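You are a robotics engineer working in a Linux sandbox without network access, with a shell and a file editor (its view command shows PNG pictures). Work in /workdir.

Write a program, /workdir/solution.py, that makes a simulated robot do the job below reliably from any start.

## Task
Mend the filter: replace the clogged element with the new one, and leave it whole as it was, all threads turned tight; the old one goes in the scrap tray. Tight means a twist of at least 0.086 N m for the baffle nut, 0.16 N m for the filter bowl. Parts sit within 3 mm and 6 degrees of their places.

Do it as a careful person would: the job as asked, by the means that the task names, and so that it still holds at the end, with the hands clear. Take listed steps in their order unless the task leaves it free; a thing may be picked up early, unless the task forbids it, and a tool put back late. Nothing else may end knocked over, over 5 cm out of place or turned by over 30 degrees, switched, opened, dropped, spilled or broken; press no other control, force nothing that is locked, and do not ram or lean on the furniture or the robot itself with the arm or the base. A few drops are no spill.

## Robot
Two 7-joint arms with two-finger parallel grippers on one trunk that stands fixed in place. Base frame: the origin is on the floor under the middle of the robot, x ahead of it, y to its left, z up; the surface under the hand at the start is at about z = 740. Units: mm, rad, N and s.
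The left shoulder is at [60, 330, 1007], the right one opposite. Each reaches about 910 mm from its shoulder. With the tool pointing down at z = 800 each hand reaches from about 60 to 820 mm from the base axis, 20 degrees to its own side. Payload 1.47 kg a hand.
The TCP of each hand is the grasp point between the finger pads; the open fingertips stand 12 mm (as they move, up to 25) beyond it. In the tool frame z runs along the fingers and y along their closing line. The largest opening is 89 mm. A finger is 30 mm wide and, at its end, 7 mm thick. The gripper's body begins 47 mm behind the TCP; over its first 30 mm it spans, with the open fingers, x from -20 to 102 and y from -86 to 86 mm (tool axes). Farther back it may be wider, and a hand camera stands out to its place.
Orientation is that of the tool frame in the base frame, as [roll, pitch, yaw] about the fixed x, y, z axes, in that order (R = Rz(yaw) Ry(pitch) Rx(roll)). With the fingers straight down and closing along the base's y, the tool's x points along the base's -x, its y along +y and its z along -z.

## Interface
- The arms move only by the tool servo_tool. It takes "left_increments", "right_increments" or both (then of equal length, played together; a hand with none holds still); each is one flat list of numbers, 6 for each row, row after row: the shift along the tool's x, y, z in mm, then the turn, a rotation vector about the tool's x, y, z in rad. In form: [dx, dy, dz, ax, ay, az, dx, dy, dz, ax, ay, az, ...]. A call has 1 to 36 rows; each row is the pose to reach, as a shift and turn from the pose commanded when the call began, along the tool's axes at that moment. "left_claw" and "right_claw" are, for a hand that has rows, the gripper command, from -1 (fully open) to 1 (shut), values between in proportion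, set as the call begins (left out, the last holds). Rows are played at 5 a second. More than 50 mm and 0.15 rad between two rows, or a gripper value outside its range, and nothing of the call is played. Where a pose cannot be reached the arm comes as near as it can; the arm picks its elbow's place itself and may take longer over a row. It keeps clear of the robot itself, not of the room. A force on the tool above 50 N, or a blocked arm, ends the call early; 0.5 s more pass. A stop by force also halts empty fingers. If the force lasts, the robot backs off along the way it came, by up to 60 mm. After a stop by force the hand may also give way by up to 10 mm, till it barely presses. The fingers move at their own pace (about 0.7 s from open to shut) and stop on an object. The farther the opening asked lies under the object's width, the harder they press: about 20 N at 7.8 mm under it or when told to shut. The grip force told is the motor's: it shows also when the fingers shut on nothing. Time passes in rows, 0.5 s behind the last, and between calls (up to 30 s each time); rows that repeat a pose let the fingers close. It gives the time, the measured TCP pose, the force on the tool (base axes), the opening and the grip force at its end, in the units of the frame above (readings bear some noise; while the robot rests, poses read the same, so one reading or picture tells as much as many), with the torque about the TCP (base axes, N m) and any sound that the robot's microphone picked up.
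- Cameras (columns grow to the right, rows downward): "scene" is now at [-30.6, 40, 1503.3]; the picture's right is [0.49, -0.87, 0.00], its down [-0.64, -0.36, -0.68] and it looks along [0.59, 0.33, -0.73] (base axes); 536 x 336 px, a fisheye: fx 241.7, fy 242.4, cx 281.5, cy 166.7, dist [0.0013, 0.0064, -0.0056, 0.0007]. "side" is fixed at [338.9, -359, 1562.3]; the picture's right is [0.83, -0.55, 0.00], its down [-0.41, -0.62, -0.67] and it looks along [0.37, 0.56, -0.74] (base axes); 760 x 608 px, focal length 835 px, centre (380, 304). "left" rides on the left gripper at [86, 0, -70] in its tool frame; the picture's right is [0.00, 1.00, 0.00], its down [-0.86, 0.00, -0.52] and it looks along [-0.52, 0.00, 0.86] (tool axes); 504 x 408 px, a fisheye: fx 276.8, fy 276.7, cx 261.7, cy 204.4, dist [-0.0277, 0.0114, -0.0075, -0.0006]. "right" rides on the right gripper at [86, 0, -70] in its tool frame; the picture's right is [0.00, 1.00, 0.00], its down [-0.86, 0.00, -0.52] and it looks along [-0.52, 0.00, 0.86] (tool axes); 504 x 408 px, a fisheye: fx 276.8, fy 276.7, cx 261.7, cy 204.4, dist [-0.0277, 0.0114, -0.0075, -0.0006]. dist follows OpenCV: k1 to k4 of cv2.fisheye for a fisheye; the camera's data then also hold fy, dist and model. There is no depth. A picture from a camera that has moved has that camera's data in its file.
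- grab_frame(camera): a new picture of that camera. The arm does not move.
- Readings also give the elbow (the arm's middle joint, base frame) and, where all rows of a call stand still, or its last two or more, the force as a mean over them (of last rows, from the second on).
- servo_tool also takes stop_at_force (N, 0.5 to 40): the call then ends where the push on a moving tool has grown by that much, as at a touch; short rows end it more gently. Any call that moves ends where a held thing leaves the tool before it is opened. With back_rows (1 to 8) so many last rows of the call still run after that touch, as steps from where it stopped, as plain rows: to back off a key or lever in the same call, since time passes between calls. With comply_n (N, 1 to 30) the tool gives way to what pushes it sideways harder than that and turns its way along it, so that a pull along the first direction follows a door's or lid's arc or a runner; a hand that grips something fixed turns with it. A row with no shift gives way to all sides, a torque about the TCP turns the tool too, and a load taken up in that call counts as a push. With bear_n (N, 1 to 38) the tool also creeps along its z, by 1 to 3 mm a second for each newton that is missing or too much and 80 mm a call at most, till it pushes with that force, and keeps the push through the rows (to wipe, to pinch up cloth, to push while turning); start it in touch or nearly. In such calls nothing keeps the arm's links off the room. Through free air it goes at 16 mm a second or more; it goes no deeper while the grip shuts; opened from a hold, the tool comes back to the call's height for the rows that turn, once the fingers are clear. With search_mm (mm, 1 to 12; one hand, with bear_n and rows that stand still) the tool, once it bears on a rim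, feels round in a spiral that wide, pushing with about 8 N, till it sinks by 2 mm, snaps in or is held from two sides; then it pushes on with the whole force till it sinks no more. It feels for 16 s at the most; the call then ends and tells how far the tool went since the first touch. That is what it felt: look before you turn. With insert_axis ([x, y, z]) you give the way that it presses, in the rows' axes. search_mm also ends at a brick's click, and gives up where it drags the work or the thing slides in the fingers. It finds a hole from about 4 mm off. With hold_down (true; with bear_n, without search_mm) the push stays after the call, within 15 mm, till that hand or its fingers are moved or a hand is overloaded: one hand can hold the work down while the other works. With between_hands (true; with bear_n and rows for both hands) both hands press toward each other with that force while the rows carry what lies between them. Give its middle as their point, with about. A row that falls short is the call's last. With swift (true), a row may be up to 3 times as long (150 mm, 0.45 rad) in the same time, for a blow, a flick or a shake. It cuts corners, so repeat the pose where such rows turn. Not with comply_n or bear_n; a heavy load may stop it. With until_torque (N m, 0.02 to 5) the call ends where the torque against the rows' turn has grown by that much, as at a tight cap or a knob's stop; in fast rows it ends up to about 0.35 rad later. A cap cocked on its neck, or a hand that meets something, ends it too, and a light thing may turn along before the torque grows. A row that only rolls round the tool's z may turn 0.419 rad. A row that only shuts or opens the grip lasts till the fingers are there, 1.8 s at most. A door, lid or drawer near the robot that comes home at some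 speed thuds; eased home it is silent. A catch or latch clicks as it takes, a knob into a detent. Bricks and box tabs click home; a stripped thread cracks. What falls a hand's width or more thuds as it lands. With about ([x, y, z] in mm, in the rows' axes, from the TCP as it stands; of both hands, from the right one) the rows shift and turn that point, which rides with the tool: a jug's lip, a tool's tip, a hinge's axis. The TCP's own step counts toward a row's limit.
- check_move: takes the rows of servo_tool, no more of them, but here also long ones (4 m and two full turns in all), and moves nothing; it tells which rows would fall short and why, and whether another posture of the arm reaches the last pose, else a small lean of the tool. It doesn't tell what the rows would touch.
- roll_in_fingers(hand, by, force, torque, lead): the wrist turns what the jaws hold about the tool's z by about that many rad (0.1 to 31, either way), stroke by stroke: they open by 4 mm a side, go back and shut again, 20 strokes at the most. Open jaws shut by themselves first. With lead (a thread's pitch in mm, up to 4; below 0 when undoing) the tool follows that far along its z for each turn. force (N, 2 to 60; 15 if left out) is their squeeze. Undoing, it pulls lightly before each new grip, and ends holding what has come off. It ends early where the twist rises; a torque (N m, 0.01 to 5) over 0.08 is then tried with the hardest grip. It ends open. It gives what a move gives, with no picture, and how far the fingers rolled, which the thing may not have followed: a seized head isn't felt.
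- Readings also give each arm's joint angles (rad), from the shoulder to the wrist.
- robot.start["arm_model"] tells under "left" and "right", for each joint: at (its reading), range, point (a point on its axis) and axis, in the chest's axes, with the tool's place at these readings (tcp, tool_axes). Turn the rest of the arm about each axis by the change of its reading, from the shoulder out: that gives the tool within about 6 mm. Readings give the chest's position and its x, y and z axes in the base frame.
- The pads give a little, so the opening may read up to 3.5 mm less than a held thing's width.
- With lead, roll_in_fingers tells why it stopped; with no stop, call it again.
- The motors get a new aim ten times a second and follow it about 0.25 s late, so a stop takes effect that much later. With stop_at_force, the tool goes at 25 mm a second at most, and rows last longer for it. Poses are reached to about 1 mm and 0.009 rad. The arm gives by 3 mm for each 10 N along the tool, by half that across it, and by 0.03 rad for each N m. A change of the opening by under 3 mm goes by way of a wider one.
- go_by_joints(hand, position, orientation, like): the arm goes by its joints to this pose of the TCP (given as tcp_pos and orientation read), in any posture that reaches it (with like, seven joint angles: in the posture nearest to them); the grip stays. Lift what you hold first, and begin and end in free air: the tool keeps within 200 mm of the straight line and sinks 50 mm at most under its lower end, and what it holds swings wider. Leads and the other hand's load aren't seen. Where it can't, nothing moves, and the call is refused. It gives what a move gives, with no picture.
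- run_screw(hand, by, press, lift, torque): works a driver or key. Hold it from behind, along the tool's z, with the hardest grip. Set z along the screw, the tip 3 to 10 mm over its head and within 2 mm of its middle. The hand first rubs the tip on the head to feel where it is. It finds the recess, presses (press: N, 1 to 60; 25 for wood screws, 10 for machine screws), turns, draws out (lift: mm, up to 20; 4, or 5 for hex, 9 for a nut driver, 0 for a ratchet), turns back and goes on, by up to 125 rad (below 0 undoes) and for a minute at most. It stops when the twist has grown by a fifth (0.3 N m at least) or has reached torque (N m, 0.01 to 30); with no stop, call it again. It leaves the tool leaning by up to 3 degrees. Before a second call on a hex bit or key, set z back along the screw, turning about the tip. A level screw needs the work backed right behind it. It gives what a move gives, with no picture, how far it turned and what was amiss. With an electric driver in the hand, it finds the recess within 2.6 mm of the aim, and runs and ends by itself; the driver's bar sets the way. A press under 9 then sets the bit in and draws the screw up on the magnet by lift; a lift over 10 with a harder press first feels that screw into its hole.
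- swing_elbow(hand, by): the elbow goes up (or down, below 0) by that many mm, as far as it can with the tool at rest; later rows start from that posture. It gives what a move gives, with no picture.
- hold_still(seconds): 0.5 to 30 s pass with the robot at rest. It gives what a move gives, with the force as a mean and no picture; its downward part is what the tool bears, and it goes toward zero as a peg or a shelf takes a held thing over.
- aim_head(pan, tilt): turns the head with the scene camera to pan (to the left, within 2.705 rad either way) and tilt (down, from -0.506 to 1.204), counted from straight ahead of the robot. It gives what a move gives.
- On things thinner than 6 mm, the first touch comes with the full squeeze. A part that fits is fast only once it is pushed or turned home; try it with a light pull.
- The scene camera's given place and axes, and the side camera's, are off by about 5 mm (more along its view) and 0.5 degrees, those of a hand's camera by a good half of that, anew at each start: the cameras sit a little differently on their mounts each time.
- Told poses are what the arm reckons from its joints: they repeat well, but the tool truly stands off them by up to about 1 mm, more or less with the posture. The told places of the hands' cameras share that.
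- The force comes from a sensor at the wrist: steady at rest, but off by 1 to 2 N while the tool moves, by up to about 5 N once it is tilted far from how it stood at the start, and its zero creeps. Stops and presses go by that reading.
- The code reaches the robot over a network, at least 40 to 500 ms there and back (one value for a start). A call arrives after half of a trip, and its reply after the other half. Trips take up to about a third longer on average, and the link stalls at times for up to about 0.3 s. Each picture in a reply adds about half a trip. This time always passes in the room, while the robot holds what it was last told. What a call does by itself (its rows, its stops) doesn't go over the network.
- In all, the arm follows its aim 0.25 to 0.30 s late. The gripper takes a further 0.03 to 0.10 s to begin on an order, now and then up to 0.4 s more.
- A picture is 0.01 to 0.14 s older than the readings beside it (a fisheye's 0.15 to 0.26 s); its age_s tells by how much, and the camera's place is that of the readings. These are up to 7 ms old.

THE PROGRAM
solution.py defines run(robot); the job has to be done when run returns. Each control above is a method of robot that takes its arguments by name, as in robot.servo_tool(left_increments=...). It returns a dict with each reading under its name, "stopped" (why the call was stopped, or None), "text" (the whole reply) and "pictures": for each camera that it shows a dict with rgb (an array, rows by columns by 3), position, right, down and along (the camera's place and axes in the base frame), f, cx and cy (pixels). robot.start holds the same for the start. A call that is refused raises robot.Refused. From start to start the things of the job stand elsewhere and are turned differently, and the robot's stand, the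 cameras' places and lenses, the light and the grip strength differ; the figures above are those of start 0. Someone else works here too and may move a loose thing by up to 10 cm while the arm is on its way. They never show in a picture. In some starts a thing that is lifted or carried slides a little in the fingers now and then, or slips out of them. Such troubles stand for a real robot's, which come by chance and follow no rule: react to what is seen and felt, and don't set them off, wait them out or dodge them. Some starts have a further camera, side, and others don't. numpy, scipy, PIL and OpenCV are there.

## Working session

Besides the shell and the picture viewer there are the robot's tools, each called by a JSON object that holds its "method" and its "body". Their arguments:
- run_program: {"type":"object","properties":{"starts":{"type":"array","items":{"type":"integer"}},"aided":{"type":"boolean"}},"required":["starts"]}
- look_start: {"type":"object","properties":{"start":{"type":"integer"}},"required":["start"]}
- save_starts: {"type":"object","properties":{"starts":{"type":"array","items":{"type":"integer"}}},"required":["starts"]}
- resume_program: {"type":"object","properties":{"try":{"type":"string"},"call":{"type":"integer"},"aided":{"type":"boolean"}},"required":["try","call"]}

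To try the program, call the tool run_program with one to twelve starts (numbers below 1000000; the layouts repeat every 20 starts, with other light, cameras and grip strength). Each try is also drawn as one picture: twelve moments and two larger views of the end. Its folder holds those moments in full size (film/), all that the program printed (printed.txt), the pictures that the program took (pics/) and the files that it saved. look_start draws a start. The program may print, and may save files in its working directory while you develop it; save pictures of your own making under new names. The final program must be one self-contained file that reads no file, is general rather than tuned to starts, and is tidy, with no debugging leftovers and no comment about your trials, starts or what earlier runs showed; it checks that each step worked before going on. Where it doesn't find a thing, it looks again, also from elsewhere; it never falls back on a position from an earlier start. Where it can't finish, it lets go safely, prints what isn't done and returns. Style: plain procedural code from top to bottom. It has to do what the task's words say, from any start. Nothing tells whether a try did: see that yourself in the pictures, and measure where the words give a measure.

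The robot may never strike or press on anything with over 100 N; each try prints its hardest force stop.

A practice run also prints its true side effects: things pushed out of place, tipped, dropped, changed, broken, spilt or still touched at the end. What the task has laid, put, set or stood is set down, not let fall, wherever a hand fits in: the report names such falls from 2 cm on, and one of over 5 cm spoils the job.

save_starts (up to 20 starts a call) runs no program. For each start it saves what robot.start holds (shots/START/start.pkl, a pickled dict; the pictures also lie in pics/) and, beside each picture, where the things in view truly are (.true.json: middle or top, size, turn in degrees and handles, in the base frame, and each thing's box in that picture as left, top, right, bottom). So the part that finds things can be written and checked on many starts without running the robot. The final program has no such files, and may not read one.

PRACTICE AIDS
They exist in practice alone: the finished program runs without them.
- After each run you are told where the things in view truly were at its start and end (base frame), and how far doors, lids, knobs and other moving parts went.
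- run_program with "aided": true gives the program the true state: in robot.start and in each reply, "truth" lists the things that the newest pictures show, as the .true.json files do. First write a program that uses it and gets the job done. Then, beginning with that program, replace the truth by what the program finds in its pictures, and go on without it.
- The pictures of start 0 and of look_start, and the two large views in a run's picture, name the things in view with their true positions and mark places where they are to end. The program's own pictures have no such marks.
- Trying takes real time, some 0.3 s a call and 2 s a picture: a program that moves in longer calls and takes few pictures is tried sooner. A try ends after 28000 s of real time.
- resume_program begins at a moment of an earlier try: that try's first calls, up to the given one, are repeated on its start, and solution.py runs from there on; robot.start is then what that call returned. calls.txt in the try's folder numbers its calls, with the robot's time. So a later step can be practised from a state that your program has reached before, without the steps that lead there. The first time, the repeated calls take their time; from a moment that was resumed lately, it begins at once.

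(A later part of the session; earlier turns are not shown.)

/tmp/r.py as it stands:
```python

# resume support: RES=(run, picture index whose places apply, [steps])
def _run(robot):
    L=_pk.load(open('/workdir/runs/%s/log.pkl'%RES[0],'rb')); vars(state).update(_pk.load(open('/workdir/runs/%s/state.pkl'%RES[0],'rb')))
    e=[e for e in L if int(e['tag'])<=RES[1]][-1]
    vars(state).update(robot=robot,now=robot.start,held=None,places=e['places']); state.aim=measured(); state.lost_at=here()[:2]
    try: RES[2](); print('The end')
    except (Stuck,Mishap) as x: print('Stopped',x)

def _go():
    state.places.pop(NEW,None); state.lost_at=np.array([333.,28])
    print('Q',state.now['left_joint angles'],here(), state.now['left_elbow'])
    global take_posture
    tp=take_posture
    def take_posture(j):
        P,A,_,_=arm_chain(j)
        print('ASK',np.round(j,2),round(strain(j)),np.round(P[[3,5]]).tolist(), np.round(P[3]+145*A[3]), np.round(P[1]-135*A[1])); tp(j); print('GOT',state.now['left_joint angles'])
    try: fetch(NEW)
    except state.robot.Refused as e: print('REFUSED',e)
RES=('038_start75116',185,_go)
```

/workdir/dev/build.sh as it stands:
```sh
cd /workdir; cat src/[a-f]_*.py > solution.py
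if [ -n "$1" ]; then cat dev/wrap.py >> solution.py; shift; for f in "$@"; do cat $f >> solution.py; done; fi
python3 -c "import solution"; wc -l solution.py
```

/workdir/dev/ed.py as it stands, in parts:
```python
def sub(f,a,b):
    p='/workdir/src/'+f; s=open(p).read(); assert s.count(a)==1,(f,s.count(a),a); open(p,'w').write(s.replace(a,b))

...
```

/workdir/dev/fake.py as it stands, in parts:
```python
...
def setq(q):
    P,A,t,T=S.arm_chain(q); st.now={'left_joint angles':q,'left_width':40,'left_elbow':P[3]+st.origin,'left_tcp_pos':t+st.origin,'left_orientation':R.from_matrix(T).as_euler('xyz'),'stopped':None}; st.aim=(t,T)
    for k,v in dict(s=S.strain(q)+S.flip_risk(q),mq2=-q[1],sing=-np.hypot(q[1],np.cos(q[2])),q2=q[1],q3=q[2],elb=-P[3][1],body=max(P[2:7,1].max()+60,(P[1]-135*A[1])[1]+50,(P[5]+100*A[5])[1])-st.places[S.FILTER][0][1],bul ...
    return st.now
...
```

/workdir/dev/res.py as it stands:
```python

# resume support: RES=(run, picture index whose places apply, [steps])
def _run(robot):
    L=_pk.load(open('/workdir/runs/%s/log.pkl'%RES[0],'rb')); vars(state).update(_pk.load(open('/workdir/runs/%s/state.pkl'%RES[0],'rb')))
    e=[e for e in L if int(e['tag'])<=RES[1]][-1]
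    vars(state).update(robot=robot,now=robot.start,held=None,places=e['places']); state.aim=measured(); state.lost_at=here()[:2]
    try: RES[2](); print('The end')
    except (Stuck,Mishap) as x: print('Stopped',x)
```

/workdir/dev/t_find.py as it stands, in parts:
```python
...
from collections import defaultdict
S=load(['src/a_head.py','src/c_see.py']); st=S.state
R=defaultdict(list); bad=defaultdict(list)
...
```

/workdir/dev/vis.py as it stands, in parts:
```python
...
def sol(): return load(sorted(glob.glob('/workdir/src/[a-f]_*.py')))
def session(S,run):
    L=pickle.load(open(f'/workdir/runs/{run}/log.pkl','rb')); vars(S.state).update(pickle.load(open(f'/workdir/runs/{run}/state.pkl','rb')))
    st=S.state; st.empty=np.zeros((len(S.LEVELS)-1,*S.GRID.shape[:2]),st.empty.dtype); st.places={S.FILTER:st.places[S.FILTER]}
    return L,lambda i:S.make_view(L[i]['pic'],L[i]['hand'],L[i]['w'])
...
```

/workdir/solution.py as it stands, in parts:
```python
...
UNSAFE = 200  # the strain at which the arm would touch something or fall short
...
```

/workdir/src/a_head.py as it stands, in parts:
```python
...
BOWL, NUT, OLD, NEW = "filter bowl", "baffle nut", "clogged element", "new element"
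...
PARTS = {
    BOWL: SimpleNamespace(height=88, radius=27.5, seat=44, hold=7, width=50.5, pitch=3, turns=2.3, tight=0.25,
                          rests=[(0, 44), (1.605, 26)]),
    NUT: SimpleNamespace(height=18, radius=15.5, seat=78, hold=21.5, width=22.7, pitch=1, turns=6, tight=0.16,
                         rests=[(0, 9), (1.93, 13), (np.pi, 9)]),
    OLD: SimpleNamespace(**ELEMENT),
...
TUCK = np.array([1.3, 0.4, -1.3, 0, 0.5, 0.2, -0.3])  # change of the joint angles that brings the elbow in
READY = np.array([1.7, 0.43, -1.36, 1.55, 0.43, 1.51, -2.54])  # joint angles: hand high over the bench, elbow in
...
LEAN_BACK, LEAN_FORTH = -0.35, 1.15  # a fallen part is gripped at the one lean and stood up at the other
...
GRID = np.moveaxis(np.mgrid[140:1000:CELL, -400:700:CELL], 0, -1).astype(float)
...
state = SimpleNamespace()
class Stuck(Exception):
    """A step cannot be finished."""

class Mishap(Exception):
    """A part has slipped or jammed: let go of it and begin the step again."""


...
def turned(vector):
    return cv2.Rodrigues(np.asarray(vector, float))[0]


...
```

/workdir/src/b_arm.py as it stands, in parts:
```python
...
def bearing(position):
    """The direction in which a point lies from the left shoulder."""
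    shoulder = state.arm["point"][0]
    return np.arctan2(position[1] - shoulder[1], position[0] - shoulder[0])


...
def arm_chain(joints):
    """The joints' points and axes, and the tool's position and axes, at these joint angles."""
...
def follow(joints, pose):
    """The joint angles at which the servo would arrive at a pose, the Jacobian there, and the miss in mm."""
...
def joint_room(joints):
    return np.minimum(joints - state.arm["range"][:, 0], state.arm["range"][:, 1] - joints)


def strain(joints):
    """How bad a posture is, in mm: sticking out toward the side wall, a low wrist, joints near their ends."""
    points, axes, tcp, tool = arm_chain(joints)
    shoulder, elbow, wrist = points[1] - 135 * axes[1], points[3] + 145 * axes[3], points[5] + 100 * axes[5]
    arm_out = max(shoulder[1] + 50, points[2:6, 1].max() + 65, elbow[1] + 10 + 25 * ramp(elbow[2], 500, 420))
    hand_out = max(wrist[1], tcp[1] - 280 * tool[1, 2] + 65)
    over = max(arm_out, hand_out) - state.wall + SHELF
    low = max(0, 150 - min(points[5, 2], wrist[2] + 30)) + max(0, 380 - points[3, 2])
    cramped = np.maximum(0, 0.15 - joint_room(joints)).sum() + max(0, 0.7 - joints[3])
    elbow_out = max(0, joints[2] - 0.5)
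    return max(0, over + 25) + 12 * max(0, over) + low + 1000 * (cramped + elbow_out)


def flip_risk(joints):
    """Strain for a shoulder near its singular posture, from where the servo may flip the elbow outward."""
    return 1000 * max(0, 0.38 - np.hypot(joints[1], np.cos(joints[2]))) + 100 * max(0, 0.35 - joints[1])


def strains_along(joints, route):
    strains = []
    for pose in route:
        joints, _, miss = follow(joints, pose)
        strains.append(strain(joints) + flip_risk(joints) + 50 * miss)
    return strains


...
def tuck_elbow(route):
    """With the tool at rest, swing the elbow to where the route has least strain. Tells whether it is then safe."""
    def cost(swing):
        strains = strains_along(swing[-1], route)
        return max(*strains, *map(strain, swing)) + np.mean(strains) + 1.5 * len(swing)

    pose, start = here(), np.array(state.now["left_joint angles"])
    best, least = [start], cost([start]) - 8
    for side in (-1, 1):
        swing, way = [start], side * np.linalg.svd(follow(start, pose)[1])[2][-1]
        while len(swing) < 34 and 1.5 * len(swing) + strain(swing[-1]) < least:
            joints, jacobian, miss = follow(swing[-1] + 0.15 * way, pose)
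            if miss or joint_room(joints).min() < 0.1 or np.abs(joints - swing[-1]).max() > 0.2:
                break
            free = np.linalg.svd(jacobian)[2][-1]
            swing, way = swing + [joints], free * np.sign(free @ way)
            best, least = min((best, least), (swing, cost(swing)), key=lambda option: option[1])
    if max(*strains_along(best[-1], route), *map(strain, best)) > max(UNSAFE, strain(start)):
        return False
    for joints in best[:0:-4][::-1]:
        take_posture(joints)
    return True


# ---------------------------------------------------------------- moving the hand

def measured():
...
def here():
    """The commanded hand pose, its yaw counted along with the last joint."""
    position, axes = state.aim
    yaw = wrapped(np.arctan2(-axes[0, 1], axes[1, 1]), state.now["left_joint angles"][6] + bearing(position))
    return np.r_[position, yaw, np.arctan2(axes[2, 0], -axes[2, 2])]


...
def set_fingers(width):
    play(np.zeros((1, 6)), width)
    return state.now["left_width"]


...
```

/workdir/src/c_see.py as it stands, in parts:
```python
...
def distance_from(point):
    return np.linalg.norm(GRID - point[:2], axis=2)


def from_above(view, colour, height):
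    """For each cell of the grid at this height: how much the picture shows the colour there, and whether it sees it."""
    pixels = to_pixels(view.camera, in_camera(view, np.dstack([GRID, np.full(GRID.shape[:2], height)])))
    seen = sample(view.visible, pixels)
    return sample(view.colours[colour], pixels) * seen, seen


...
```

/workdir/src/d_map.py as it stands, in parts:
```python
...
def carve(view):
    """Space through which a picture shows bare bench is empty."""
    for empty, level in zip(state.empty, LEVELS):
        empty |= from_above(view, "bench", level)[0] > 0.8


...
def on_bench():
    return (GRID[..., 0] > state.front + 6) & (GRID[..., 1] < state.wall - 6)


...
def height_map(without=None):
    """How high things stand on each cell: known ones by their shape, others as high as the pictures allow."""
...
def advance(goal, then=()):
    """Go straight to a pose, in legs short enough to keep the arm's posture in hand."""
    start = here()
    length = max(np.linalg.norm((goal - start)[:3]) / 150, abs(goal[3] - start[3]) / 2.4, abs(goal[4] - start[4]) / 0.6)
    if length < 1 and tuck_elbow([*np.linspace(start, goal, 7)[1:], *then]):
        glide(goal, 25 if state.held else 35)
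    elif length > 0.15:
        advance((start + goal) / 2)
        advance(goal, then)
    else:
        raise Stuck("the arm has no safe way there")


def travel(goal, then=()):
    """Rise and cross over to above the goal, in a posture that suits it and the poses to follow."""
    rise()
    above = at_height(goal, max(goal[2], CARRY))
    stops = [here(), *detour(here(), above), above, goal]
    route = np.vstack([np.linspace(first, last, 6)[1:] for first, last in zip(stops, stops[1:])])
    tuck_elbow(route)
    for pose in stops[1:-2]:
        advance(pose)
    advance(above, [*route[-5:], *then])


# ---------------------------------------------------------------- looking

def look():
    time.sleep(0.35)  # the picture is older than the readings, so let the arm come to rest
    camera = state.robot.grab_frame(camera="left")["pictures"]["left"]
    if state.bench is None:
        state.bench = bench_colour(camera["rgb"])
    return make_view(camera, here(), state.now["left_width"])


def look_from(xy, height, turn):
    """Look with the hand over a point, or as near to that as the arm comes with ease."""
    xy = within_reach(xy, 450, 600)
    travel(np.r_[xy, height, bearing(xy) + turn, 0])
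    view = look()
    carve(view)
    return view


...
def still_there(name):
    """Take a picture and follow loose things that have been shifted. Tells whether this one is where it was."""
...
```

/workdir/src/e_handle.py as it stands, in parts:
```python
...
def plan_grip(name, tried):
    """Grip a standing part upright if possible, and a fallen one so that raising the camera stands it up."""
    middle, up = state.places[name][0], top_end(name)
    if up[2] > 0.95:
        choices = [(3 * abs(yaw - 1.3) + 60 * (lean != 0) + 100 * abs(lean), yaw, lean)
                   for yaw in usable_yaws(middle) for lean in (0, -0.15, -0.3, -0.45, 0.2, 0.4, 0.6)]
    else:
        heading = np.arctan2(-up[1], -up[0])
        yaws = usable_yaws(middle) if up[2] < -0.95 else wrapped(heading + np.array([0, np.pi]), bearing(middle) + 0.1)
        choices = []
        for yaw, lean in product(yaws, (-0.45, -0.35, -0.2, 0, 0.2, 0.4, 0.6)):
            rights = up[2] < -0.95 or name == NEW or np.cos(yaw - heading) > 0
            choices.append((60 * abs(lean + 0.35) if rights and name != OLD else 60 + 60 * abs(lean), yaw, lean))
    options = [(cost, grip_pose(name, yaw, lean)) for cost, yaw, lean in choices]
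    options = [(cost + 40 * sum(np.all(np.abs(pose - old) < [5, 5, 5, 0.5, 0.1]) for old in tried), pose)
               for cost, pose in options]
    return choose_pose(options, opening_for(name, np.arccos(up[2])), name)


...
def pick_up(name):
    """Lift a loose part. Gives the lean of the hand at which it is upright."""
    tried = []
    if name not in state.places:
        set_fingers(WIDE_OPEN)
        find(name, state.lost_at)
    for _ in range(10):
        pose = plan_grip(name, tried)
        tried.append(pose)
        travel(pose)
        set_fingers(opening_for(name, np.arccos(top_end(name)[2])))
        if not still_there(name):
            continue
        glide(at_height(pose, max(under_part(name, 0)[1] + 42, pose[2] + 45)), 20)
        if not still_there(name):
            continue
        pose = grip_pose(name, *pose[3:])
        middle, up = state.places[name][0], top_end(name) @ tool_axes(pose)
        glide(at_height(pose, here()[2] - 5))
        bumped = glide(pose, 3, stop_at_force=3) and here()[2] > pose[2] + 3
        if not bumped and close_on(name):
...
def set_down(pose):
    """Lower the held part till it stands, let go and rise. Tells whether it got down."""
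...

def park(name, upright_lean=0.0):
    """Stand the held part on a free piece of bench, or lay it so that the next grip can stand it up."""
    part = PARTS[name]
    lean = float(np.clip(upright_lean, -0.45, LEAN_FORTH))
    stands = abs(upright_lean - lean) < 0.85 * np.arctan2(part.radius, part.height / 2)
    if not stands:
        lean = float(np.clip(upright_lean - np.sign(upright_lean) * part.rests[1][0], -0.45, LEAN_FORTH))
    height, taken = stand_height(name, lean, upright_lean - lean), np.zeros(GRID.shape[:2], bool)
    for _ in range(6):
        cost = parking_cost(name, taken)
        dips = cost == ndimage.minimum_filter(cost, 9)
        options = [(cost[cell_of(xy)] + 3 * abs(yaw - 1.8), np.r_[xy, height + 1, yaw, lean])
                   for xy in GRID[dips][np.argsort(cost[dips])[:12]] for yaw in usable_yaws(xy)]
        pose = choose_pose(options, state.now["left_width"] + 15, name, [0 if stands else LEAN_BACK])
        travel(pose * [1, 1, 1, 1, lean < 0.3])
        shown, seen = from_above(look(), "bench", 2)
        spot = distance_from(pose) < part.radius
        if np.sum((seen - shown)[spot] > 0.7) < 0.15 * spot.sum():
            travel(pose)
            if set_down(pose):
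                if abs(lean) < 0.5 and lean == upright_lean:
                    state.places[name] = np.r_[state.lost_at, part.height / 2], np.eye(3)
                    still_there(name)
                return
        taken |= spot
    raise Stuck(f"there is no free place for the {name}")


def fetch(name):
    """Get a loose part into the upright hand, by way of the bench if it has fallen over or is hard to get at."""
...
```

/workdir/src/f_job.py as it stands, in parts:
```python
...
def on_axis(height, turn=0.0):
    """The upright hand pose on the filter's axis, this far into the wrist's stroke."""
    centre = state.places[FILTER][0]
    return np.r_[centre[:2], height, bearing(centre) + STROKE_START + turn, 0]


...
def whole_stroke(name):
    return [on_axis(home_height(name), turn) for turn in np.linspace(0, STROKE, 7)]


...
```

```bash
cd /workdir; cat > /tmp/go.py <<'E'

def _go():
    state.places.pop(NEW,None); out=[]
    set_fingers(40)
    for pose in ([336,28,200,3.67,1.15],[360,20,200,3.67,.6],[400,0,200,3.,0],[450,-100,200,1.5,0],[380,-150,200,1.5,0],[380,-150,200,2.5,.6],[450,100,200,1.5,0],[500,250,200,1.5,0],[400,250,200,1.5,0],[360,340,200,1.5,0],[330,150,200,1.5,0],[300,0,200,1.5,0],[600,100,200,1.5,0]):
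        try: travel(np.array(pose,float))
        except (Stuck,state.robot.Refused) as e: print('RES travel',pose,e); continue
        p=here(); q=np.array(state.now['left_joint angles']); way=np.linalg.svd(follow(q,p)[1])[2][-1]; way*=np.sign(way@TUCK); sw=[q]; why='end'
        for i in range(16):
            j,J,miss=follow(sw[-1]+.2*way,p)
            if miss or joint_room(j).min()<.1 or strain(j)>60: why='strain'; break
            f=np.linalg.svd(J)[2][-1]; way=f*np.sign(f@way)
            try: take_posture(j)
            except state.robot.Refused as e: why='REFUSED'; out.append((j,0)); break
            except Stuck as e: why='STUCK'; break
            sw.append(j); g=np.array(state.now['left_joint angles']); out.append((g,1))
        for t,x in (('ok',np.array(state.now['left_joint angles'])),(why,j)):
            P,A,_,_=arm_chain(x); print('RES',pose,t,np.round(x,2).tolist(),np.round([P[3],P[3]+145*A[3],P[5]]).astype(int).tolist())
        for j in sw[::3][::-1]: take_posture(j)
    _pk.dump(out,open('probe.pkl','wb'))
RES=('038_start75116',185,_go)
E
cat dev/res.py /tmp/go.py > /tmp/r.py; sh dev/build.sh dev /tmp/r.py
```

```text
1291 solution.py
```

{"method": "resume_program", "body": {"try": "037_start75116", "call": 233, "aided": true}}

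```text
start 75116: the program ran to its end; ended at 540 s after 42 calls; force stops 0; side effects: none; picture: runs/040_start75116/film.png
truly, at the start (base frame, mm): new element middle [388.0, 67.0, 757.0], turned -114.0 degrees; baffle nut middle [448.0, 90.0, 827.0], turned -90.0 degrees; filter bowl middle [448.0, 90.0, 828.0], turned -90.0 degrees; clogged element middle [448.0, 90.0, 801.0], turned -90.0 degrees; scrap tray top [521.0, 223.0, 744.0], turned -97.0 degrees; spares tray middle [378.0, 250.0, 746.0], turned -90.0 degrees; scrap tray middle [521.0, 223.0, 755.0], turned -97.0 degrees; ejector plate middle [293.0, -123.0, 772.0], turned -90.0 degrees; core plate middle [408.0, -113.0, 749.0], turned -90.0 degrees; cavity plate middle [523.0, -113.0, 751.0], turned -90.0 degrees; leaflet middle [732.0, 247.0, 873.0], turned -94.0 degrees
truly, at the end (base frame, mm): new element middle [333.0, 28.0, 757.0], turned 75.0 degrees; baffle nut middle [511.0, 360.0, 749.0], turned -145.0 degrees; filter bowl middle [559.0, 87.0, 784.0], turned -106.0 degrees; clogged element middle [521.0, 221.0, 761.0], turned -62.0 degrees; scrap tray top [522.0, 223.0, 744.0], turned -97.0 degrees; core plate middle [408.0, -113.0, 749.0], turned -90.0 degrees; ejector plate middle [293.0, -123.0, 772.0], turned -90.0 degrees; spares tray middle [378.0, 250.0, 746.0], turned -90.0 degrees; cavity plate middle [523.0, -113.0, 751.0], turned -90.0 degrees; scrap tray middle [522.0, 223.0, 755.0], turned -97.0 degrees; spacer block middle [293.0, -523.0, 757.0], turned -90.0 degrees; spacer block middle [293.0, -593.0, 757.0], turned -90.0 degrees; pin holder middle [508.0, -583.0, 754.0], turned -90.0 degrees
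['The end'] calls 29 pics 0 {'out': 367, 'F': 1, 'dq': 0.1}
```

```bash
cd /workdir; grep "^RES\|Traceback\|Stopped" runs/040_start75116/log.txt | sed 's/, / /g'
```

```text
RES [336 28 200 3.67 1.15] ok [2.77 0.98 -1.56 2.4 -0.21 0.9 1.8] [[-148 192 429] [-72 220 550] [109 -18 316]]
RES [336 28 200 3.67 1.15] REFUSED [2.77 1.08 -1.57 2.4 -0.09 0.89 1.7] [[-161 187 406] [-97 212 533] [107 -18 310]]
RES travel [360 20 200 3.67 0.6] it found no way there; nothing moved
RES travel [400 0 200 3.0 0] it found no way there; nothing moved
RES travel [450 -100 200 1.5 0] it found no way there; nothing moved
RES travel [380 -150 200 1.5 0] it found no way there; nothing moved
RES travel [380 -150 200 2.5 0.6] it found no way there; nothing moved
RES travel [450 100 200 1.5 0] it found no way there; nothing moved
RES travel [500 250 200 1.5 0] it found no way there; nothing moved
RES travel [400 250 200 1.5 0] it found no way there; nothing moved
RES travel [360 340 200 1.5 0] it found no way there; nothing moved
RES travel [330 150 200 1.5 0] it found no way there; nothing moved
RES travel [300 0 200 1.5 0] it found no way there; nothing moved
RES travel [600 100 200 1.5 0] it found no way there; nothing moved
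```

```bash
cd /workdir; cat dev/vis.py | head -40; python - <<'E'
import glob,re,os
best={}
for d in sorted(glob.glob('runs/*')):
    if os.path.exists(d+'/log.pkl') and os.path.exists(d+'/log.txt') and 'mended' in open(d+'/log.txt').read():
        best[int(d.split('start')[1])%20]=d
print(' '.join(best[k] for k in sorted(best)), len(best))
open('dev/runs20.txt','w').write(' '.join(best[k] for k in sorted(best)))
E
nproc; cat dev/ed.py
```

```text
import sys,glob,pickle,time,importlib.util
import numpy as np, cv2
from PIL import Image
np.set_printoptions(precision=2,suppress=True,linewidth=200)
def load(files):
    import types
    m=types.ModuleType('sol'); exec(compile(''.join(open(f).read() for f in files),'sol','exec'),m.__dict__); return m
def hand(e):
    p,R=e['pose']; return np.r_[p-[0,0,740],np.arctan2(-R[0,1],R[1,1]),np.arctan2(R[2,0],-R[2,2])]
def draw(S,view,items,sc=2,crop=None,text=''):
    im=cv2.resize((255*(view.camera['rgb']/255.)**.8).astype('u1'),None,fx=sc,fy=sc,interpolation=cv2.INTER_CUBIC); c=None
    for name,(m,a) in items:
        for col,cs in S.LOOKS[name]:
            P,n=S.outline(view,m+cs@a.T); px=(S.to_pixels(view.camera,S.in_camera(view,P))+.5)*sc-.5
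            if c is None: c=px.mean(0)
            for p in px: cv2.circle(im,tuple(np.round(p*16).astype(int).tolist()),16,(0,255,0),-1,cv2.LINE_AA,4)
    cs,_=cv2.findContours(cv2.resize(view.visible,None,fx=sc,fy=sc).astype('u1'),cv2.RETR_LIST,cv2.CHAIN_APPROX_NONE); cv2.drawContours(im,cs,-1,(255,0,255),1)
    if crop: im=cv2.getRectSubPix(im,(crop,crop),tuple(map(float,c)))
    cv2.putText(im,text,(3,14),0,.45,(255,255,0),1)
    return im
def sheet(ims,cols,out='/workdir/v/a.png',sc=1):
    ims=ims+[ims[0]*0]*(-len(ims)%cols)
    im=np.vstack([np.hstack(ims[i:i+cols]) for i in range(0,len(ims),cols)])
    if sc!=1: im=cv2.resize(im,None,fx=sc,fy=sc,interpolation=cv2.INTER_AREA)
    Image.fromarray(im).save(out); print(im.shape)
def sol(): return load(sorted(glob.glob('/workdir/src/[a-f]_*.py')))
def session(S,run):
    L=pickle.load(open(f'/workdir/runs/{run}/log.pkl','rb')); vars(S.state).update(pickle.load(open(f'/workdir/runs/{run}/state.pkl','rb')))
    st=S.state; st.empty=np.zeros((len(S.LEVELS)-1,*S.GRID.shape[:2]),st.empty.dtype); st.places={S.FILTER:st.places[S.FILTER]}
    return L,lambda i:S.make_view(L[i]['pic'],L[i]['hand'],L[i]['w'])
def heat(a,hi):
    return cv2.resize(cv2.applyColorMap(np.clip(a*255./hi,0,255).astype('u1'),cv2.COLORMAP_TURBO)[::-1,::-1,::-1],None,fx=1.8,fy=1.8,interpolation=cv2.INTER_NEAREST)
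runs/019_start40 runs/034_start301 runs/034_start302 runs/034_start303 runs/034_start304 runs/034_start305 runs/025_start66 runs/034_start307 runs/022_start48 runs/034_start309 runs/025_start90 runs/034_start311 runs/034_start312 runs/026_start93 runs/034_start314 runs/026_start75 runs/038_start75116 runs/024_start77 runs/034_start318 runs/034_start319 20
2
def sub(f,a,b):
    p='/workdir/src/'+f; s=open(p).read(); assert s.count(a)==1,(f,s.count(a),a); open(p,'w').write(s.replace(a,b))

def func(f,name,new):
    p='/workdir/src/'+f; s=open(p).read(); i=s.index('def '+name+'('); j=s.find('\n\n\n',i)
    open(p,'w').write(s[:i]+new.strip('\n')+(s[j:] if j>0 else '\n'))
```

```bash
cd /workdir; cat > dev/fake3.py <<'E'
# offline: fallen parts, whole fetch() with a kinematic robot.  args: N runs...
import os; os.environ['OMP_NUM_THREADS']='1'; os.environ['OPENBLAS_NUM_THREADS']='1'
import sys; sys.path.insert(0,'dev')
from vis import *
from scipy import ndimage
from scipy.spatial.transform import Rotation as R
cv2.setNumThreads(1)
S=sol(); st=S.state; mx={}; W=[40]; T={}; V_=os.environ.get('V')
def chest(q):
    P=S.arm_chain(q)[0]; return np.linalg.norm(np.linspace(P[3],P[5],7)+st.origin-st.chest,axis=1).min()
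def setq(q):
    P,A,t,Tt=S.arm_chain(q); st.now={'left_joint angles':q,'left_width':W[0],'left_elbow':P[3]+st.origin,'left_tcp_pos':t+st.origin,'left_orientation':R.from_matrix(Tt).as_euler('xyz'),'stopped':None}; st.aim=(t,Tt)
    for k,v in dict(s=S.strain(q)+S.flip_risk(q),chest=-chest(q)).items(): mx[k]=round(float(max(mx.get(k,-999),v)))
    return st.now
def glide(goal,step=40,**k):
    for p in np.linspace(S.here(),goal,12)[1:]: setq(S.follow(st.now['left_joint angles'],p)[0])
    if V_: print('  glide',goal,st.now['left_joint angles'],round(S.strain(st.now['left_joint angles'])),round(chest(st.now['left_joint angles'])))
def set_fingers(w):
    W[0]=w if w else S.PARTS[T['name']].width; st.now['left_width']=W[0]; t,A=st.aim
    if not w: T['rel']=((T['p'][0]-t)@A,A.T@T['p'][1])
    elif 'rel' in T:
        m,a=T.pop('rel'); m,a=t+A@m,A@a; up=a[:,2]; part=S.PARTS[T['name']]
        if not part.pitch and up[2]<0: up=-up
        tilt,h=min(part.rests,key=lambda r:abs(r[0]-np.arccos(np.clip(up[2],-1,1))))
        T['p']=(np.r_[m[:2],h],S.turned([0,0,np.arctan2(up[1],up[0])])@S.turned([0,tilt,0])); T['n']+=1
    return W[0]
def still(name):
    if name==T['name']: st.places[name]=T['p']
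    return True
S.glide=glide; S.set_fingers=set_fingers; S.still_there=still; S.feel_down=lambda p,b:(glide(p),0)[1]
real=dict(carve=S.carve,from_above=S.from_above)
class Rb:
    class Refused(Exception): pass
    def go_by_joints(s,like,**k):
        q=np.array(like); p=S.here()
        if V_: print('  swing',q)
        if chest(q)<100: mx['refused']=mx.get('refused',0)+1; raise s.Refused('refused')
        return setq(S.follow(q+rng2.uniform(-.15,.15)*np.linalg.svd(S.follow(q,p)[1])[2][-1],p)[0])
N=int(sys.argv[1]); tot=[0,0]
for run in sys.argv[2:]:
    vars(S).update(real); run=run.split('/')[-1]; L,V=session(S,run); st.robot=Rb(); st.held=None
    rng=np.random.default_rng(int(run.split('start')[1])); rng2=np.random.default_rng(1)
    for i in range(8): S.carve(V(i))
    S.carve=lambda v:None; S.look=lambda:None; S.from_above=lambda *a:np.zeros((2,*S.GRID.shape[:2])); S.identify=lambda n,v:(T['p'],1)
    base=next(e['places'] for e in L if len(e['places'])==6); bad=[]; worst={}
    for name in(S.NEW,S.NUT,S.BOWL):
        st.places=dict(base); room=ndimage.distance_transform_edt(S.on_bench()&(S.height_map(name)==0))*4
        d=np.minimum(S.distance_from(base[name][0]),S.distance_from(base[S.FILTER][0])-30); C=S.GRID[(room>S.PARTS[name].height/2+4)&(d<100)]
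        for k in range(N):
            xy=C[rng.integers(len(C))]; yaw=rng.uniform(0,6.28); rests=S.PARTS[name].rests; tilt,h=rests[rng.integers(1,len(rests))]
            if V_ and V_!=name[:3]+str(k): continue
            rng2=np.random.default_rng(1); T.clear(); T.update(name=name,n=0,p=(np.r_[xy,h],S.turned([0,0,yaw])@S.turned([0,tilt,0])))
            st.places={a:b for a,b in base.items() if a!=name}; st.held=None; st.lost_at=xy; setq(S.READY.copy()); S.travel(S.on_axis(170)); mx.clear(); tot[1]+=1
            try:
                S.fetch(name); S.travel(S.on_axis(170,S.STROKE),then=S.whole_stroke(S.BOWL)[::-1])
                if mx['s']>230 or mx['chest']>-100: bad.append((name[:3]+str(k),dict(mx)))
            except (S.Stuck,Rb.Refused) as e: bad.append((name[:3]+str(k),xy.astype(int).tolist(),T['n'],'held' if st.held else '',str(e)[-28:]))
            for a,b in mx.items(): worst[a]=max(worst.get(a,-999),b)
        base={k:v for k,v in base.items() if k!=name}
    tot[0]+=len(bad); print(run,worst,str(bad).replace("'",'').replace(', ',' '),flush=True)
print(tot)
E
R=($(cat dev/runs20.txt)); time (python dev/fake3.py 4 ${R[@]:0:10} > /tmp/a.txt 2>&1 & python dev/fake3.py 4 ${R[@]:10} > /tmp/b.txt 2>&1; wait); cat /tmp/a.txt /tmp/b.txt
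```

```text
Still running in the background as job /tmp/bash_jobs.1000/b7684689767a (pid 8904).
```

```bash
cat /tmp/bash_jobs.1000/b7684689767a/stdout
```

```text
019_start40 {'s': 175, 'chest': -87} [(fil0 {s: 175 chest: -90}) (fil1 {s: 175 chest: -92}) (fil2 {s: 171 chest: -94}) (fil3 {s: 152 chest: -87})]
034_start301 {'s': 451, 'chest': -82, 'refused': 1} [(new0 {s: 249 chest: -89}) (new1 {s: 270 chest: -176}) (new3 {s: 451 chest: -178}) (baf0 [564 272] 0 held he arm has no safe way there) (baf2 [660 0] 1 held refused) (baf3 [552 228] 1 held refused)]
034_start302 {'s': 72, 'chest': -125} [(new0 [688 -52] 0  or reach for the new element)]
034_start303 {'s': 151, 'chest': -133} []
034_start304 {'s': 81, 'chest': -129} []
034_start305 {'s': 178, 'chest': -127} [(fil1 [376 64] 0  he arm has no safe way there)]
025_start66 {'s': 337, 'chest': -88, 'refused': 1} [(new0 [588 16] 1  refused) (new1 [584 -28] 1  refused) (new2 [508 -80] 1  refused) (baf0 {s: 61 chest: -99}) (baf2 {s: 337 chest: -98}) (baf3 {s: 118 chest: -88})]
034_start307 {'s': 374, 'chest': -101, 'refused': 1} [(new0 [596 -56] 2  refused) (new1 [440 60] 2  refused) (new2 [516 116] 1  refused) (new3 [572 -84] 2  refused)]
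022_start48 {'s': 317, 'chest': -72} [(new0 {s: 243 chest: -109}) (baf0 {s: 32 chest: -83}) (baf1 {s: 32 chest: -80}) (baf2 {s: 42 chest: -84}) (baf3 {s: 33 chest: -78}) (fil0 {s: 305 chest: -134}) (fil1 {s: 282 chest: -72}) (fil3 {s: 317 chest: -130})]
034_start309 {'s': 87, 'chest': -100} []
[30, 120]
025_start90 {'s': 180, 'chest': -47, 'refused': 1} [(new0 [484 -8] 2  refused) (new1 [416 -4] 1  refused) (new2 [404 156] 1  refused) (new3 [420 124] 1  refused) (baf0 [404 104] 1  refused) (baf1 [592 104] 1  refused) (baf2 [316 100] 1  refused) (baf3 [396 -24] 2  refused)]
034_start311 {'s': 31, 'chest': -109} []
034_start312 {'s': 56, 'chest': -102} []
026_start93 {'s': 208, 'chest': -36, 'refused': 1} [(new0 [560 372] 1 held refused) (new1 [576 332] 0 held refused) (new2 [404 320] 0 held refused) (new3 [444 364] 0 held refused) (baf0 [320 -8] 1 held he arm has no safe way there) (baf1 [364 -12] 1 held he arm has no safe way there) (baf2 [268 -72] 1 held he arm has no safe way there) (baf3 [520 24] 0 held he arm has no safe way there)]
034_start314 {'s': 548, 'chest': -77, 'refused': 1} [(new1 [800 128] 0  or reach for the new element) (new2 [748 48] 1  refused) (new3 [720 0] 1  refused) (baf1 [552 88] 1  refused) (baf2 [668 -40] 1  refused) (baf3 {s: 282 chest: -111})]
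026_start75 {'s': 98, 'chest': -50, 'refused': 1} [(new1 [324 432] 0  or reach for the new element) (baf0 [476 -32] 2  refused) (baf1 [448 16] 2  refused) (baf2 [432 176] 3  refused) (baf3 [380 52] 0 held refused)]
038_start75116 {'s': 102, 'chest': -35, 'refused': 1} [(new0 [420 -4] 2  refused) (new1 [516 124] 1  refused) (new2 [340 -8] 1  refused) (new3 [340 152] 1  refused) (baf0 [372 32] 2  refused) (baf1 [328 104] 2  refused) (baf2 [600 316] 2  refused) (baf3 [524 124] 1  refused)]
024_start77 {'s': 355, 'chest': -111} [(baf0 {s: 319 chest: -131}) (baf1 {s: 341 chest: -111}) (baf2 {s: 345 chest: -126}) (baf3 {s: 355 chest: -129}) (fil1 [756 40] 0  or reach for the filter bowl)]
034_start318 {'s': 123, 'chest': -64, 'refused': 1} [(new0 [372 112] 0  refused)]
034_start319 {'s': 182, 'chest': -81} [(baf0 {s: 29 chest: -83}) (baf3 {s: 33 chest: -81}) (fil0 {s: 180 chest: -86}) (fil1 {s: 174 chest: -85}) (fil2 {s: 172 chest: -90}) (fil3 {s: 182 chest: -84})]
[47, 120]
```

```bash
cd /workdir; grep -l "slipped" runs/*/log.txt runs/*/printed.txt | while read f; do d=$(dirname $f); grep -q "DROP" $d/solution.py 2>/dev/null || echo $d $(grep -h "Trying again" $f | head -2); done | sort -u; ls runs | wc -l
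python - <<'E'
import sys; sys.path.insert(0,'dev')
from ed import *
sub('b_arm.py','''    """How bad a posture is, in mm: sticking out toward the side wall, a low wrist, joints near their ends."""''','''    """How bad a posture is, in mm: close to the side wall or the trunk, a low wrist, joints near their ends."""''')
sub('b_arm.py','''    cramped = np.maximum(0, 0.15''','''    trunk = max(0, 150 - np.linalg.norm(np.linspace(*points[[3, 5]], 7) + state.origin - state.chest, axis=1).min())
    cramped = np.maximum(0, 0.15''')
sub('b_arm.py','+ low + 1000 *','+ low + 4 * trunk + 1000 *')
sub('b_arm.py','''    for joints in best[:0:-4][::-1]:
        take_posture(joints)
    return True
''','''    try:
        for joints in best[:0:-4][::-1]:
            take_posture(joints)
    except state.robot.Refused:
        return max(strains_along(np.array(state.now["left_joint angles"]), route)) < UNSAFE
    return True
''')
E
cat > dev/f3.sh <<'E'
cd /workdir; N=$1; shift; R=($(cat dev/runs20.txt)); L=(); for i in "$@"; do L+=(${R[$i]}); done
printf "%s\n" "${L[@]}" | xargs -P2 -n1 python dev/fake3.py $N 2>&1 | grep -v '^\['
E
time bash dev/f3.sh 3 1 6 7 10 13 14 15 16
```

```text
runs/037_start75116 Trying again: the new element slipped out of the fingers.
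160
025_start66 {'s': 328, 'chest': -118} [(new0 {s: 258 chest: -189}) (new1 {s: 253 chest: -182}) (baf0 {s: 328 chest: -138})]
034_start301 {'s': 270, 'chest': -129} [(new1 {s: 270 chest: -176}) (baf0 [652 52] 1 held he arm has no safe way there) (baf1 [464 -40] 2 held he arm has no safe way there) (baf2 [428 24] 2 held he arm has no safe way there)]
025_start90 {'s': 329, 'chest': -141} [(baf0 {s: 329 chest: -144}) (baf1 {s: 293 chest: -141}) (baf2 {s: 270 chest: -149})]
034_start307 {'s': 374, 'chest': -133} [(new0 {s: 370 chest: -181}) (new1 {s: 259 chest: -133}) (new2 {s: 374 chest: -163})]
026_start93 {'s': 324, 'chest': -131} [(new0 [560 372] 1 held he arm has no safe way there) (new1 [576 332] 1  he arm has no safe way there) (new2 [404 320] 1  he arm has no safe way there)]
034_start314 {'s': 274, 'chest': -118} [(new1 [800 128] 0  or reach for the new element) (new2 [748 48] 1  he arm has no safe way there) (baf0 {s: 274 chest: -136}) (baf1 [516 56] 1  he arm has no safe way there) (baf2 {s: 270 chest: -140})]
026_start75 {'s': 217, 'chest': -146} [(new1 [324 432] 0  or reach for the new element)]
038_start75116 {'s': 232, 'chest': -145} [(baf2 {s: 232 chest: -145})]
real	3m50.333s
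user	6m57.064s
sys	0m3.060s
```

```bash
cd /workdir; f(){ V=$1 python dev/fake3.py 3 $2 | sed 's/  */ /g; s/\[ /[/g; s/\([0-9][0-9]\)\.[0-9]*/\1/g' ; }; f baf0 runs/034_start301 | tail -14 & wait; f new0 runs/034_start307 | tail -42 | head -24; f new1 runs/026_start93 | tail -14
```

```text
 glide [574 280 230 3.3 0. ] [1.27 0.87 -1.63 1.78 0.87 1.48 -0.33] 0 292
 glide [576 270 170 4.53 0. ] [1.27 1.11 -1.65 1.85 1.11 1.52 0.81] 0 250
 glide [576 270 170 4.53 -0.35] [1.06 0.95 -1.53 1.8 1.2 1.67 0.72] 19 315
 glide [576 270 75 4.53 -0.35] [1.03 1.06 -1.38 1.87 1.33 1.54 0.63] 19 305
 glide [576 270 70 4.53 -0.35] [1.02 1.07 -1.37 1.87 1.34 1.53 0.63] 19 305
 glide [576 270 30 4.53 -0.35] [1. 1.12 -1.3 1.88 1.4 1.48 0.59] 19 304
 glide [576 270 170 4.53 -0.35] [1.06 0.95 -1.52 1.8 1.2 1.67 0.72] 19 315
 glide [576 270 169 4.53 0. ] [1.27 1.11 -1.65 1.85 1.11 1.51 0.81] 0 250
 glide [480 167 170 4.07 0. ] [1.75 1.1 -1.77 2.12 1.07 1.49 0.54] 0 170
 glide [432 115 170 3.84 -0. ] [1.96 1.12 -1.81 2.19 1.07 1.49 0.44] 21 157
 glide [408 89 170 3.73 -0. ] [2.06 1.13 -1.83 2.21 1.07 1.5 0.4 ] 127 159
 glide [396 76 170 3.67 -0. ] [2.11 1.13 -1.83 2.22 1.07 1.5 0.38] 199 162
034_start301 {'s': 199, 'chest': -129} [(baf0 [652 52] 1 held he arm has no safe way there)]
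[1, 1]
 glide [509 249 30 1.75 -0.35] [1.48 1.08 -1.28 2.09 0.85 1.03 -1.67] 0 197
 glide [509 249 170 1.75 -0.35] [1.6 0.95 -1.59 2.01 0.63 1.29 -1.66] 0 221
 swing [1.59 0.69 -1.47 2.04 0.38 1.17 -1.46]
 glide [509 250 170 1.75 0. ] [1.62 0.52 -1.58 2.15 0.59 1.08 -1.67] 0 331
 glide [508 255 170 3.25 -0. ] [1.58 0.86 -1.68 2.12 0.9 1.29 -0.39] 0 252
 swing [1.61 0.67 -1.63 2.14 0.74 1.17 -0.28]
 glide [508 260 170 4.75 0. ] [1.56 0.91 -1.7 2.12 0.94 1.34 1.07] 0 239
 swing [1.58 0.82 -1.68 2.13 0.87 1.27 1.12]
 swing [1.63 0.46 -1.59 2.17 0.54 1.05 1.35]
 swing [1.6 0.13 -1.47 2.2 0.16 0.94 1.63]
 swing [1.64 0.31 -1.55 2.18 0.37 0.98 1.47]
 glide [508 259 169 4.74 0.57] [1.63 0.74 -1.44 2.05 0.19 1.13 1.69] 0 264
 swing [1.62 0.66 -1.4 2.06 0.1 1.11 1.76]
 swing [1.44 0.38 -1.14 2.05 -0.22 1.13 2.01]
 glide [508 260 170 4.75 1.15] [1.48 0.86 -1.11 1.88 -0.29 1.36 2.07] 0 237
 glide [508 260 74 4.75 1.15] [1.38 1.02 -0.97 1.86 -0.19 1.24 2.16] 0 213
 glide [508 260 29 4.75 1.15] [1.34 1.1 -0.91 1.83 -0.15 1.19 2.2 ] 10 206
 glide [507 260 170 4.75 1.15] [1.48 0.86 -1.11 1.88 -0.29 1.36 2.07] 0 237
 glide [507 260 169 4.75 0.57] [1.5 0.43 -1.21 2.06 -0.16 1.12 1.96] 0 344
 swing [1.55 0.5 -1.28 2.06 -0.08 1.11 1.9 ]
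 swing [1.65 0.82 -1.48 2.05 0.28 1.14 1.63]
 glide [507 260 169 4.75 0. ] [1.64 0.41 -1.58 2.18 0.48 1.02 1.39] 0 358
 swing [1.63 0.49 -1.6 2.17 0.57 1.06 1.33]
 swing [1.57 0.86 -1.69 2.13 0.9 1.3 1.1 ]
 swing [1.62 0.21 -1.15 2.4 1.26 1.51 -2.55]
 swing [1.85 0.51 -1.44 2.39 1.4 1.79 -2.61]
 swing [1.88 0.91 -1.59 2.38 1.59 2.16 -2.63]
 glide [272 -34 169 0.86 0.58] [2.2 1.22 -1.87 2.31 1.51 1.97 -2.36] 27 144
 swing [2.33 0.83 -1.8 2.33 1.31 1.6 -2.31]
 glide [281 -50 169 0.86 0. ] [2.45 1.13 -1.8 2.15 1.08 1.51 -2.02] 25 158
 swing [2.47 1.04 -1.77 2.16 1.02 1.43 -1.99]
 glide [295 -53 230 -0.22 0. ] [2.48 0.82 -1.82 2.04 0.8 1.42 -2.96] 113 233
 glide [257 -74 230 0.98 0. ] [2.48 1.09 -1.89 2.02 1. 1.62 -1.79] 52 186
 glide [280 -62 230 2.34 0. ] [2.34 1.27 -1.96 2. 1.13 1.78 -0.57] 24 150
 glide [266 -47 199 1.78 -0. ] [2.45 1.25 -1.92 2.13 1.11 1.68 -1.12] 28 151
 glide [259 -40 184 1.5 -0. ] [2.5 1.23 -1.89 2.19 1.11 1.62 -1.4 ] 79 152
026_start93 {'s': 324, 'chest': -135} [(new1 [576 332] 1 he arm has no safe way there)]
[1, 1]
```

```bash
cd /workdir; python - <<'E'
import sys; sys.path.insert(0,'dev')
from ed import *
sub('a_head.py','''class Mishap(Exception):''','''class NoWay(Stuck):
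    """The arm cannot get to a pose safely."""


class Mishap(Exception):''')
sub('d_map.py','raise Stuck("the arm has no safe way there")','raise NoWay("the arm has no safe way there")')
sub('d_map.py','''    advance(above, [*route[-5:], *then])
''','''    advance(above, [*route[-5:], *then])


def try_travel(goal):
    """Travel toward the goal as far as is safe. Tells whether the hand got there."""
    try:
        travel(goal)
    except NoWay:
        return False
    return True
''')
sub('d_map.py','''    travel(np.r_[xy, height, bearing(xy) + turn, 0])''','''    try_travel(np.r_[xy, height, bearing(xy) + turn, 0])''')
sub('e_handle.py','''        tried.append(pose)
        travel(pose)
''','''        tried.append(pose)
        if not try_travel(pose):
            tried += 4 * [pose]
            continue
''')
sub('e_handle.py','''        travel(pose * [1, 1, 1, 1, lean < 0.3])
        shown, seen = from_above(look(), "bench", 2)
        spot = distance_from(pose) < part.radius
        if np.sum((seen - shown)[spot] > 0.7) < 0.15 * spot.sum():
            travel(pose)
            if set_down(pose):
                if abs(lean) < 0.5 and lean == upright_lean:
                    state.places[name] = np.r_[state.lost_at, part.height / 2], np.eye(3)
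                    still_there(name)
                return
''','''        spot = distance_from(pose) < part.radius
        if try_travel(pose * [1, 1, 1, 1, lean < 0.3]) and looks_bare(spot) and try_travel(pose) and set_down(pose):
            if abs(lean) < 0.5 and lean == upright_lean:
                state.places[name] = np.r_[state.lost_at, part.height / 2], np.eye(3)
                still_there(name)
            return
''')
sub('e_handle.py','''def park(name''','''def looks_bare(cells):
    shown, seen = from_above(look(), "bench", 2)
    return np.mean((seen - shown)[cells] > 0.7) < 0.15


def park(name''')
s=open('dev/fake3.py').read()
s=s.replace("def setq(q):","def setq(q,fl=0):").replace("S.strain(q)+S.flip_risk(q),chest","S.strain(q)+fl*S.flip_risk(q),chest").replace("setq(S.follow(st.now['left_joint angles'],p)[0])","setq(S.follow(st.now['left_joint angles'],p)[0],1)")
open('dev/fake3.py','w').write(s)
E
time bash dev/f3.sh 4 1 5 6 7 10 13 14 15 16 18
```

```text
034_start301 {'s': 219, 'chest': -133} []
034_start305 {'s': 178, 'chest': -149} []
025_start66 {'s': 89, 'chest': -143} []
025_start90 {'s': 61, 'chest': -135} []
034_start307 {'s': 139, 'chest': -133} []
026_start93 {'s': 224, 'chest': -107} []
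026_start75 {'s': 98, 'chest': -133} [(new1 [324 432] 0  or reach for the new element)]
034_start314 {'s': 245, 'chest': -117} [(new1 [800 128] 0  or reach for the new element) (new3 [720 0] 7  lement could not be stood up) (baf2 [668 -40] 7  le nut could not be stood up)]
038_start75116 {'s': 66, 'chest': -139} []
034_start318 {'s': 219, 'chest': -110} [(new0 [372 112] 0  element could not be gripped)]
real	8m21.192s
user	15m53.966s
sys	0m5.574s
```

```bash
cd /workdir; f(){ V=$1 python dev/fake3.py 4 $2 | sed 's/  */ /g; s/\[ /[/g; s/\([0-9][0-9]\)\.[0-9]*/\1/g' ; }; f new3 runs/034_start314 | awk '$1=="glide" && $4<62' | head -8 > /tmp/a.txt & f new0 runs/034_start318 > /tmp/b.txt; wait; cat /tmp/a.txt; echo; head -32 /tmp/b.txt
```

```text
 glide [719 4.51 30 1.68 0.4 ] [0.47 1.08 -0.19 1.03 0.65 0.94 -1.43] 21 391
 glide [428 68 31 0.88 0.4 ] [1.27 0.52 -0.84 2.17 0.98 0.99 -2.5 ] 0 325
 glide [427 68 30 0.88 0.4 ] [1.58 0.9 -1.26 2.14 1.3 1.35 -2.65] 0 221
 glide [428 68 31 0.88 0.4 ] [1.58 0.89 -1.26 2.14 1.29 1.34 -2.65] 0 223
 glide [428 68 30 0.88 0.4 ] [1.57 0.86 -1.24 2.14 1.28 1.32 -2.64] 0 231
 glide [428 68 31 0.88 0.4 ] [1.31 0.54 -0.88 2.17 1. 1.01 -2.51] 0 319
 glide [428 68 30 0.88 0.4 ] [1.55 0.82 -1.2 2.15 1.24 1.27 -2.63] 0 243
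 glide [428 68 31 0.88 0.4 ] [1.3 0.53 -0.87 2.17 1. 1.01 -2.51] 0 321

 glide [514 7.12 249 0.38 0.01] [1.54 0.6 -1.23 1.58 0.58 1.38 -2.51] 0 301
 glide [549 -9.57 170 0.49 0. ] [1.39 0.78 -1.11 1.54 0.72 1.28 -2.46] 0 269
 swing [1.48 0.98 -1.36 1.51 0.96 1.43 -2.57]
 glide [502 53 199 0.4 0. ] [1.72 0.85 -1.54 1.82 0.87 1.39 -2.76] 0 233
 swing [1.71 0.76 -1.49 1.83 0.79 1.33 -2.72]
 glide [456 116 230 0.31 0. ] [1.97 0.77 -1.81 2.05 0.76 1.38 -2.93] 50 255
 glide [412 49 230 1.43 0. ] [2.04 1.06 -1.88 2.02 0.98 1.6 -1.78] 95 180
 glide [439 88 230 2.83 0. ] [1.86 1.24 -1.95 2. 1.11 1.75 -0.56] 90 129
 glide [414 69 170 1.65 0. ] [2.03 1.16 -1.81 2.15 1.1 1.53 -1.65] 86 146
 swing [2.05 1.07 -1.78 2.16 1.04 1.45 -1.61]
 glide [393 84 170 1.65 -0.23] [2.07 1.22 -1.79 2.11 0.93 1.57 -1.57] 205 132
 swing [2.09 1.13 -1.76 2.12 0.87 1.5 -1.52]
 glide [388 88 170 1.65 -0.28] [2.12 1.06 -1.73 2.12 0.77 1.46 -1.46] 207 170
 swing [2.1 1.16 -1.76 2.11 0.84 1.53 -1.51]
 glide [414 69 170 1.65 0. ] [2.05 1.09 -1.78 2.16 1.05 1.47 -1.62] 103 168
 swing [2.07 0.99 -1.76 2.16 0.99 1.39 -1.58]
 glide [416 72 170 3.23 -0. ] [2. 1.24 -1.83 2.14 1.16 1.6 -0.11] 139 123
 swing [2.07 0.96 -1.75 2.17 0.97 1.37 -0. ]
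 glide [418 74 170 4.8 0. ] [2.01 1.16 -1.81 2.15 1.11 1.53 1.48] 64 145
 swing [2.04 1.07 -1.78 2.16 1.04 1.45 1.51]
 glide [395 91 169 4.8 0.2 ] [2.08 1.17 -1.79 2.14 0.92 1.53 1.57] 162 148
 glide [389 95 170 4.8 0.25] [2.09 1.19 -1.79 2.13 0.88 1.54 1.58] 197 143
 glide [418 74 170 4.8 0. ] [2.03 1.09 -1.78 2.16 1.05 1.47 1.51] 78 167
 swing [2.01 1.18 -1.81 2.15 1.12 1.55 1.47]
 glide [417 74 170 3.23 0. ] [2.08 0.91 -1.74 2.17 0.93 1.33 0.01] 150 213
 swing [2. 1.2 -1.82 2.15 1.13 1.56 -0.1 ]
 glide [417 73 170 1.65 0. ] [2.04 1.07 -1.78 2.16 1.04 1.46 -1.62] 92 172
 glide [394 89 169 1.65 -0.1 ] [2.11 1.12 -1.81 2.2 0.97 1.49 -1.6 ] 195 164
 glide [389 91 170 1.65 -0.19] [2.11 1.15 -1.8 2.17 0.91 1.51 -1.57] 197 153
 glide [416 72 170 1.65 0. ] [2.04 1.07 -1.78 2.16 1.04 1.46 -1.62] 96 171
 swing [2.07 0.97 -1.75 2.17 0.98 1.38 -1.58]
 glide [418 75 170 3.23 -0. ] [2.01 1.19 -1.81 2.15 1.12 1.55 -0.1 ] 79 139
```

```bash
cd /workdir; python - <<'E'
import sys; sys.path.insert(0,'dev')
from ed import *
sub('e_handle.py','''            choices.append((60 * abs(lean + 0.35) if rights and name != OLD else 60 + 60 * abs(lean), yaw, lean))
''','''            cost = 60 * abs(lean - LEAN_BACK) + 130 * (lean > 0) if rights else 190 + 60 * abs(lean)
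            choices.append((60 * abs(lean) if name == OLD else cost, yaw, lean))
''')
E
time bash dev/f3.sh 4 14 11 12 17 2 8 0 19
```

```text
034_start311 {'s': 86, 'chest': -128} []
034_start314 {'s': 202, 'chest': -147} [(new1 [800 128] 0  or reach for the new element) (baf2 [668 -40] 0   or reach for the baffle nut)]
034_start312 {'s': 53, 'chest': -137} []
024_start77 {'s': 85, 'chest': -145} [(fil1 [756 40] 0  or reach for the filter bowl)]
034_start302 {'s': 116, 'chest': -132} [(new0 [688 -52] 0  or reach for the new element)]
022_start48 {'s': 205, 'chest': -104} []
019_start40 {'s': 32, 'chest': -143} []
034_start319 {'s': 79, 'chest': -139} []
real	4m3.922s
user	7m13.593s
sys	0m3.909s
```

```bash
cd /workdir; python - <<'E'
import sys; sys.path.insert(0,'dev')
from ed import *
sub('e_handle.py','130 * (lean > 0) if rights else 190 +','100 * (lean > 0) if rights else 150 +')
E
time bash dev/f3.sh 6 14 2 3 9
```

```text
034_start302 {'s': 116, 'chest': -132} [(new0 [688 -52] 0  or reach for the new element)]
034_start314 {'s': 195, 'chest': -119} [(new1 [800 128] 0  or reach for the new element) (new4 [796 48] 0  or reach for the new element) (baf5 [648 -80] 0   or reach for the baffle nut)]
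034_start303 {'s': 139, 'chest': -149} []
034_start309 {'s': 194, 'chest': -124} []
real	5m8.024s
user	9m26.577s
sys	0m3.143s
```

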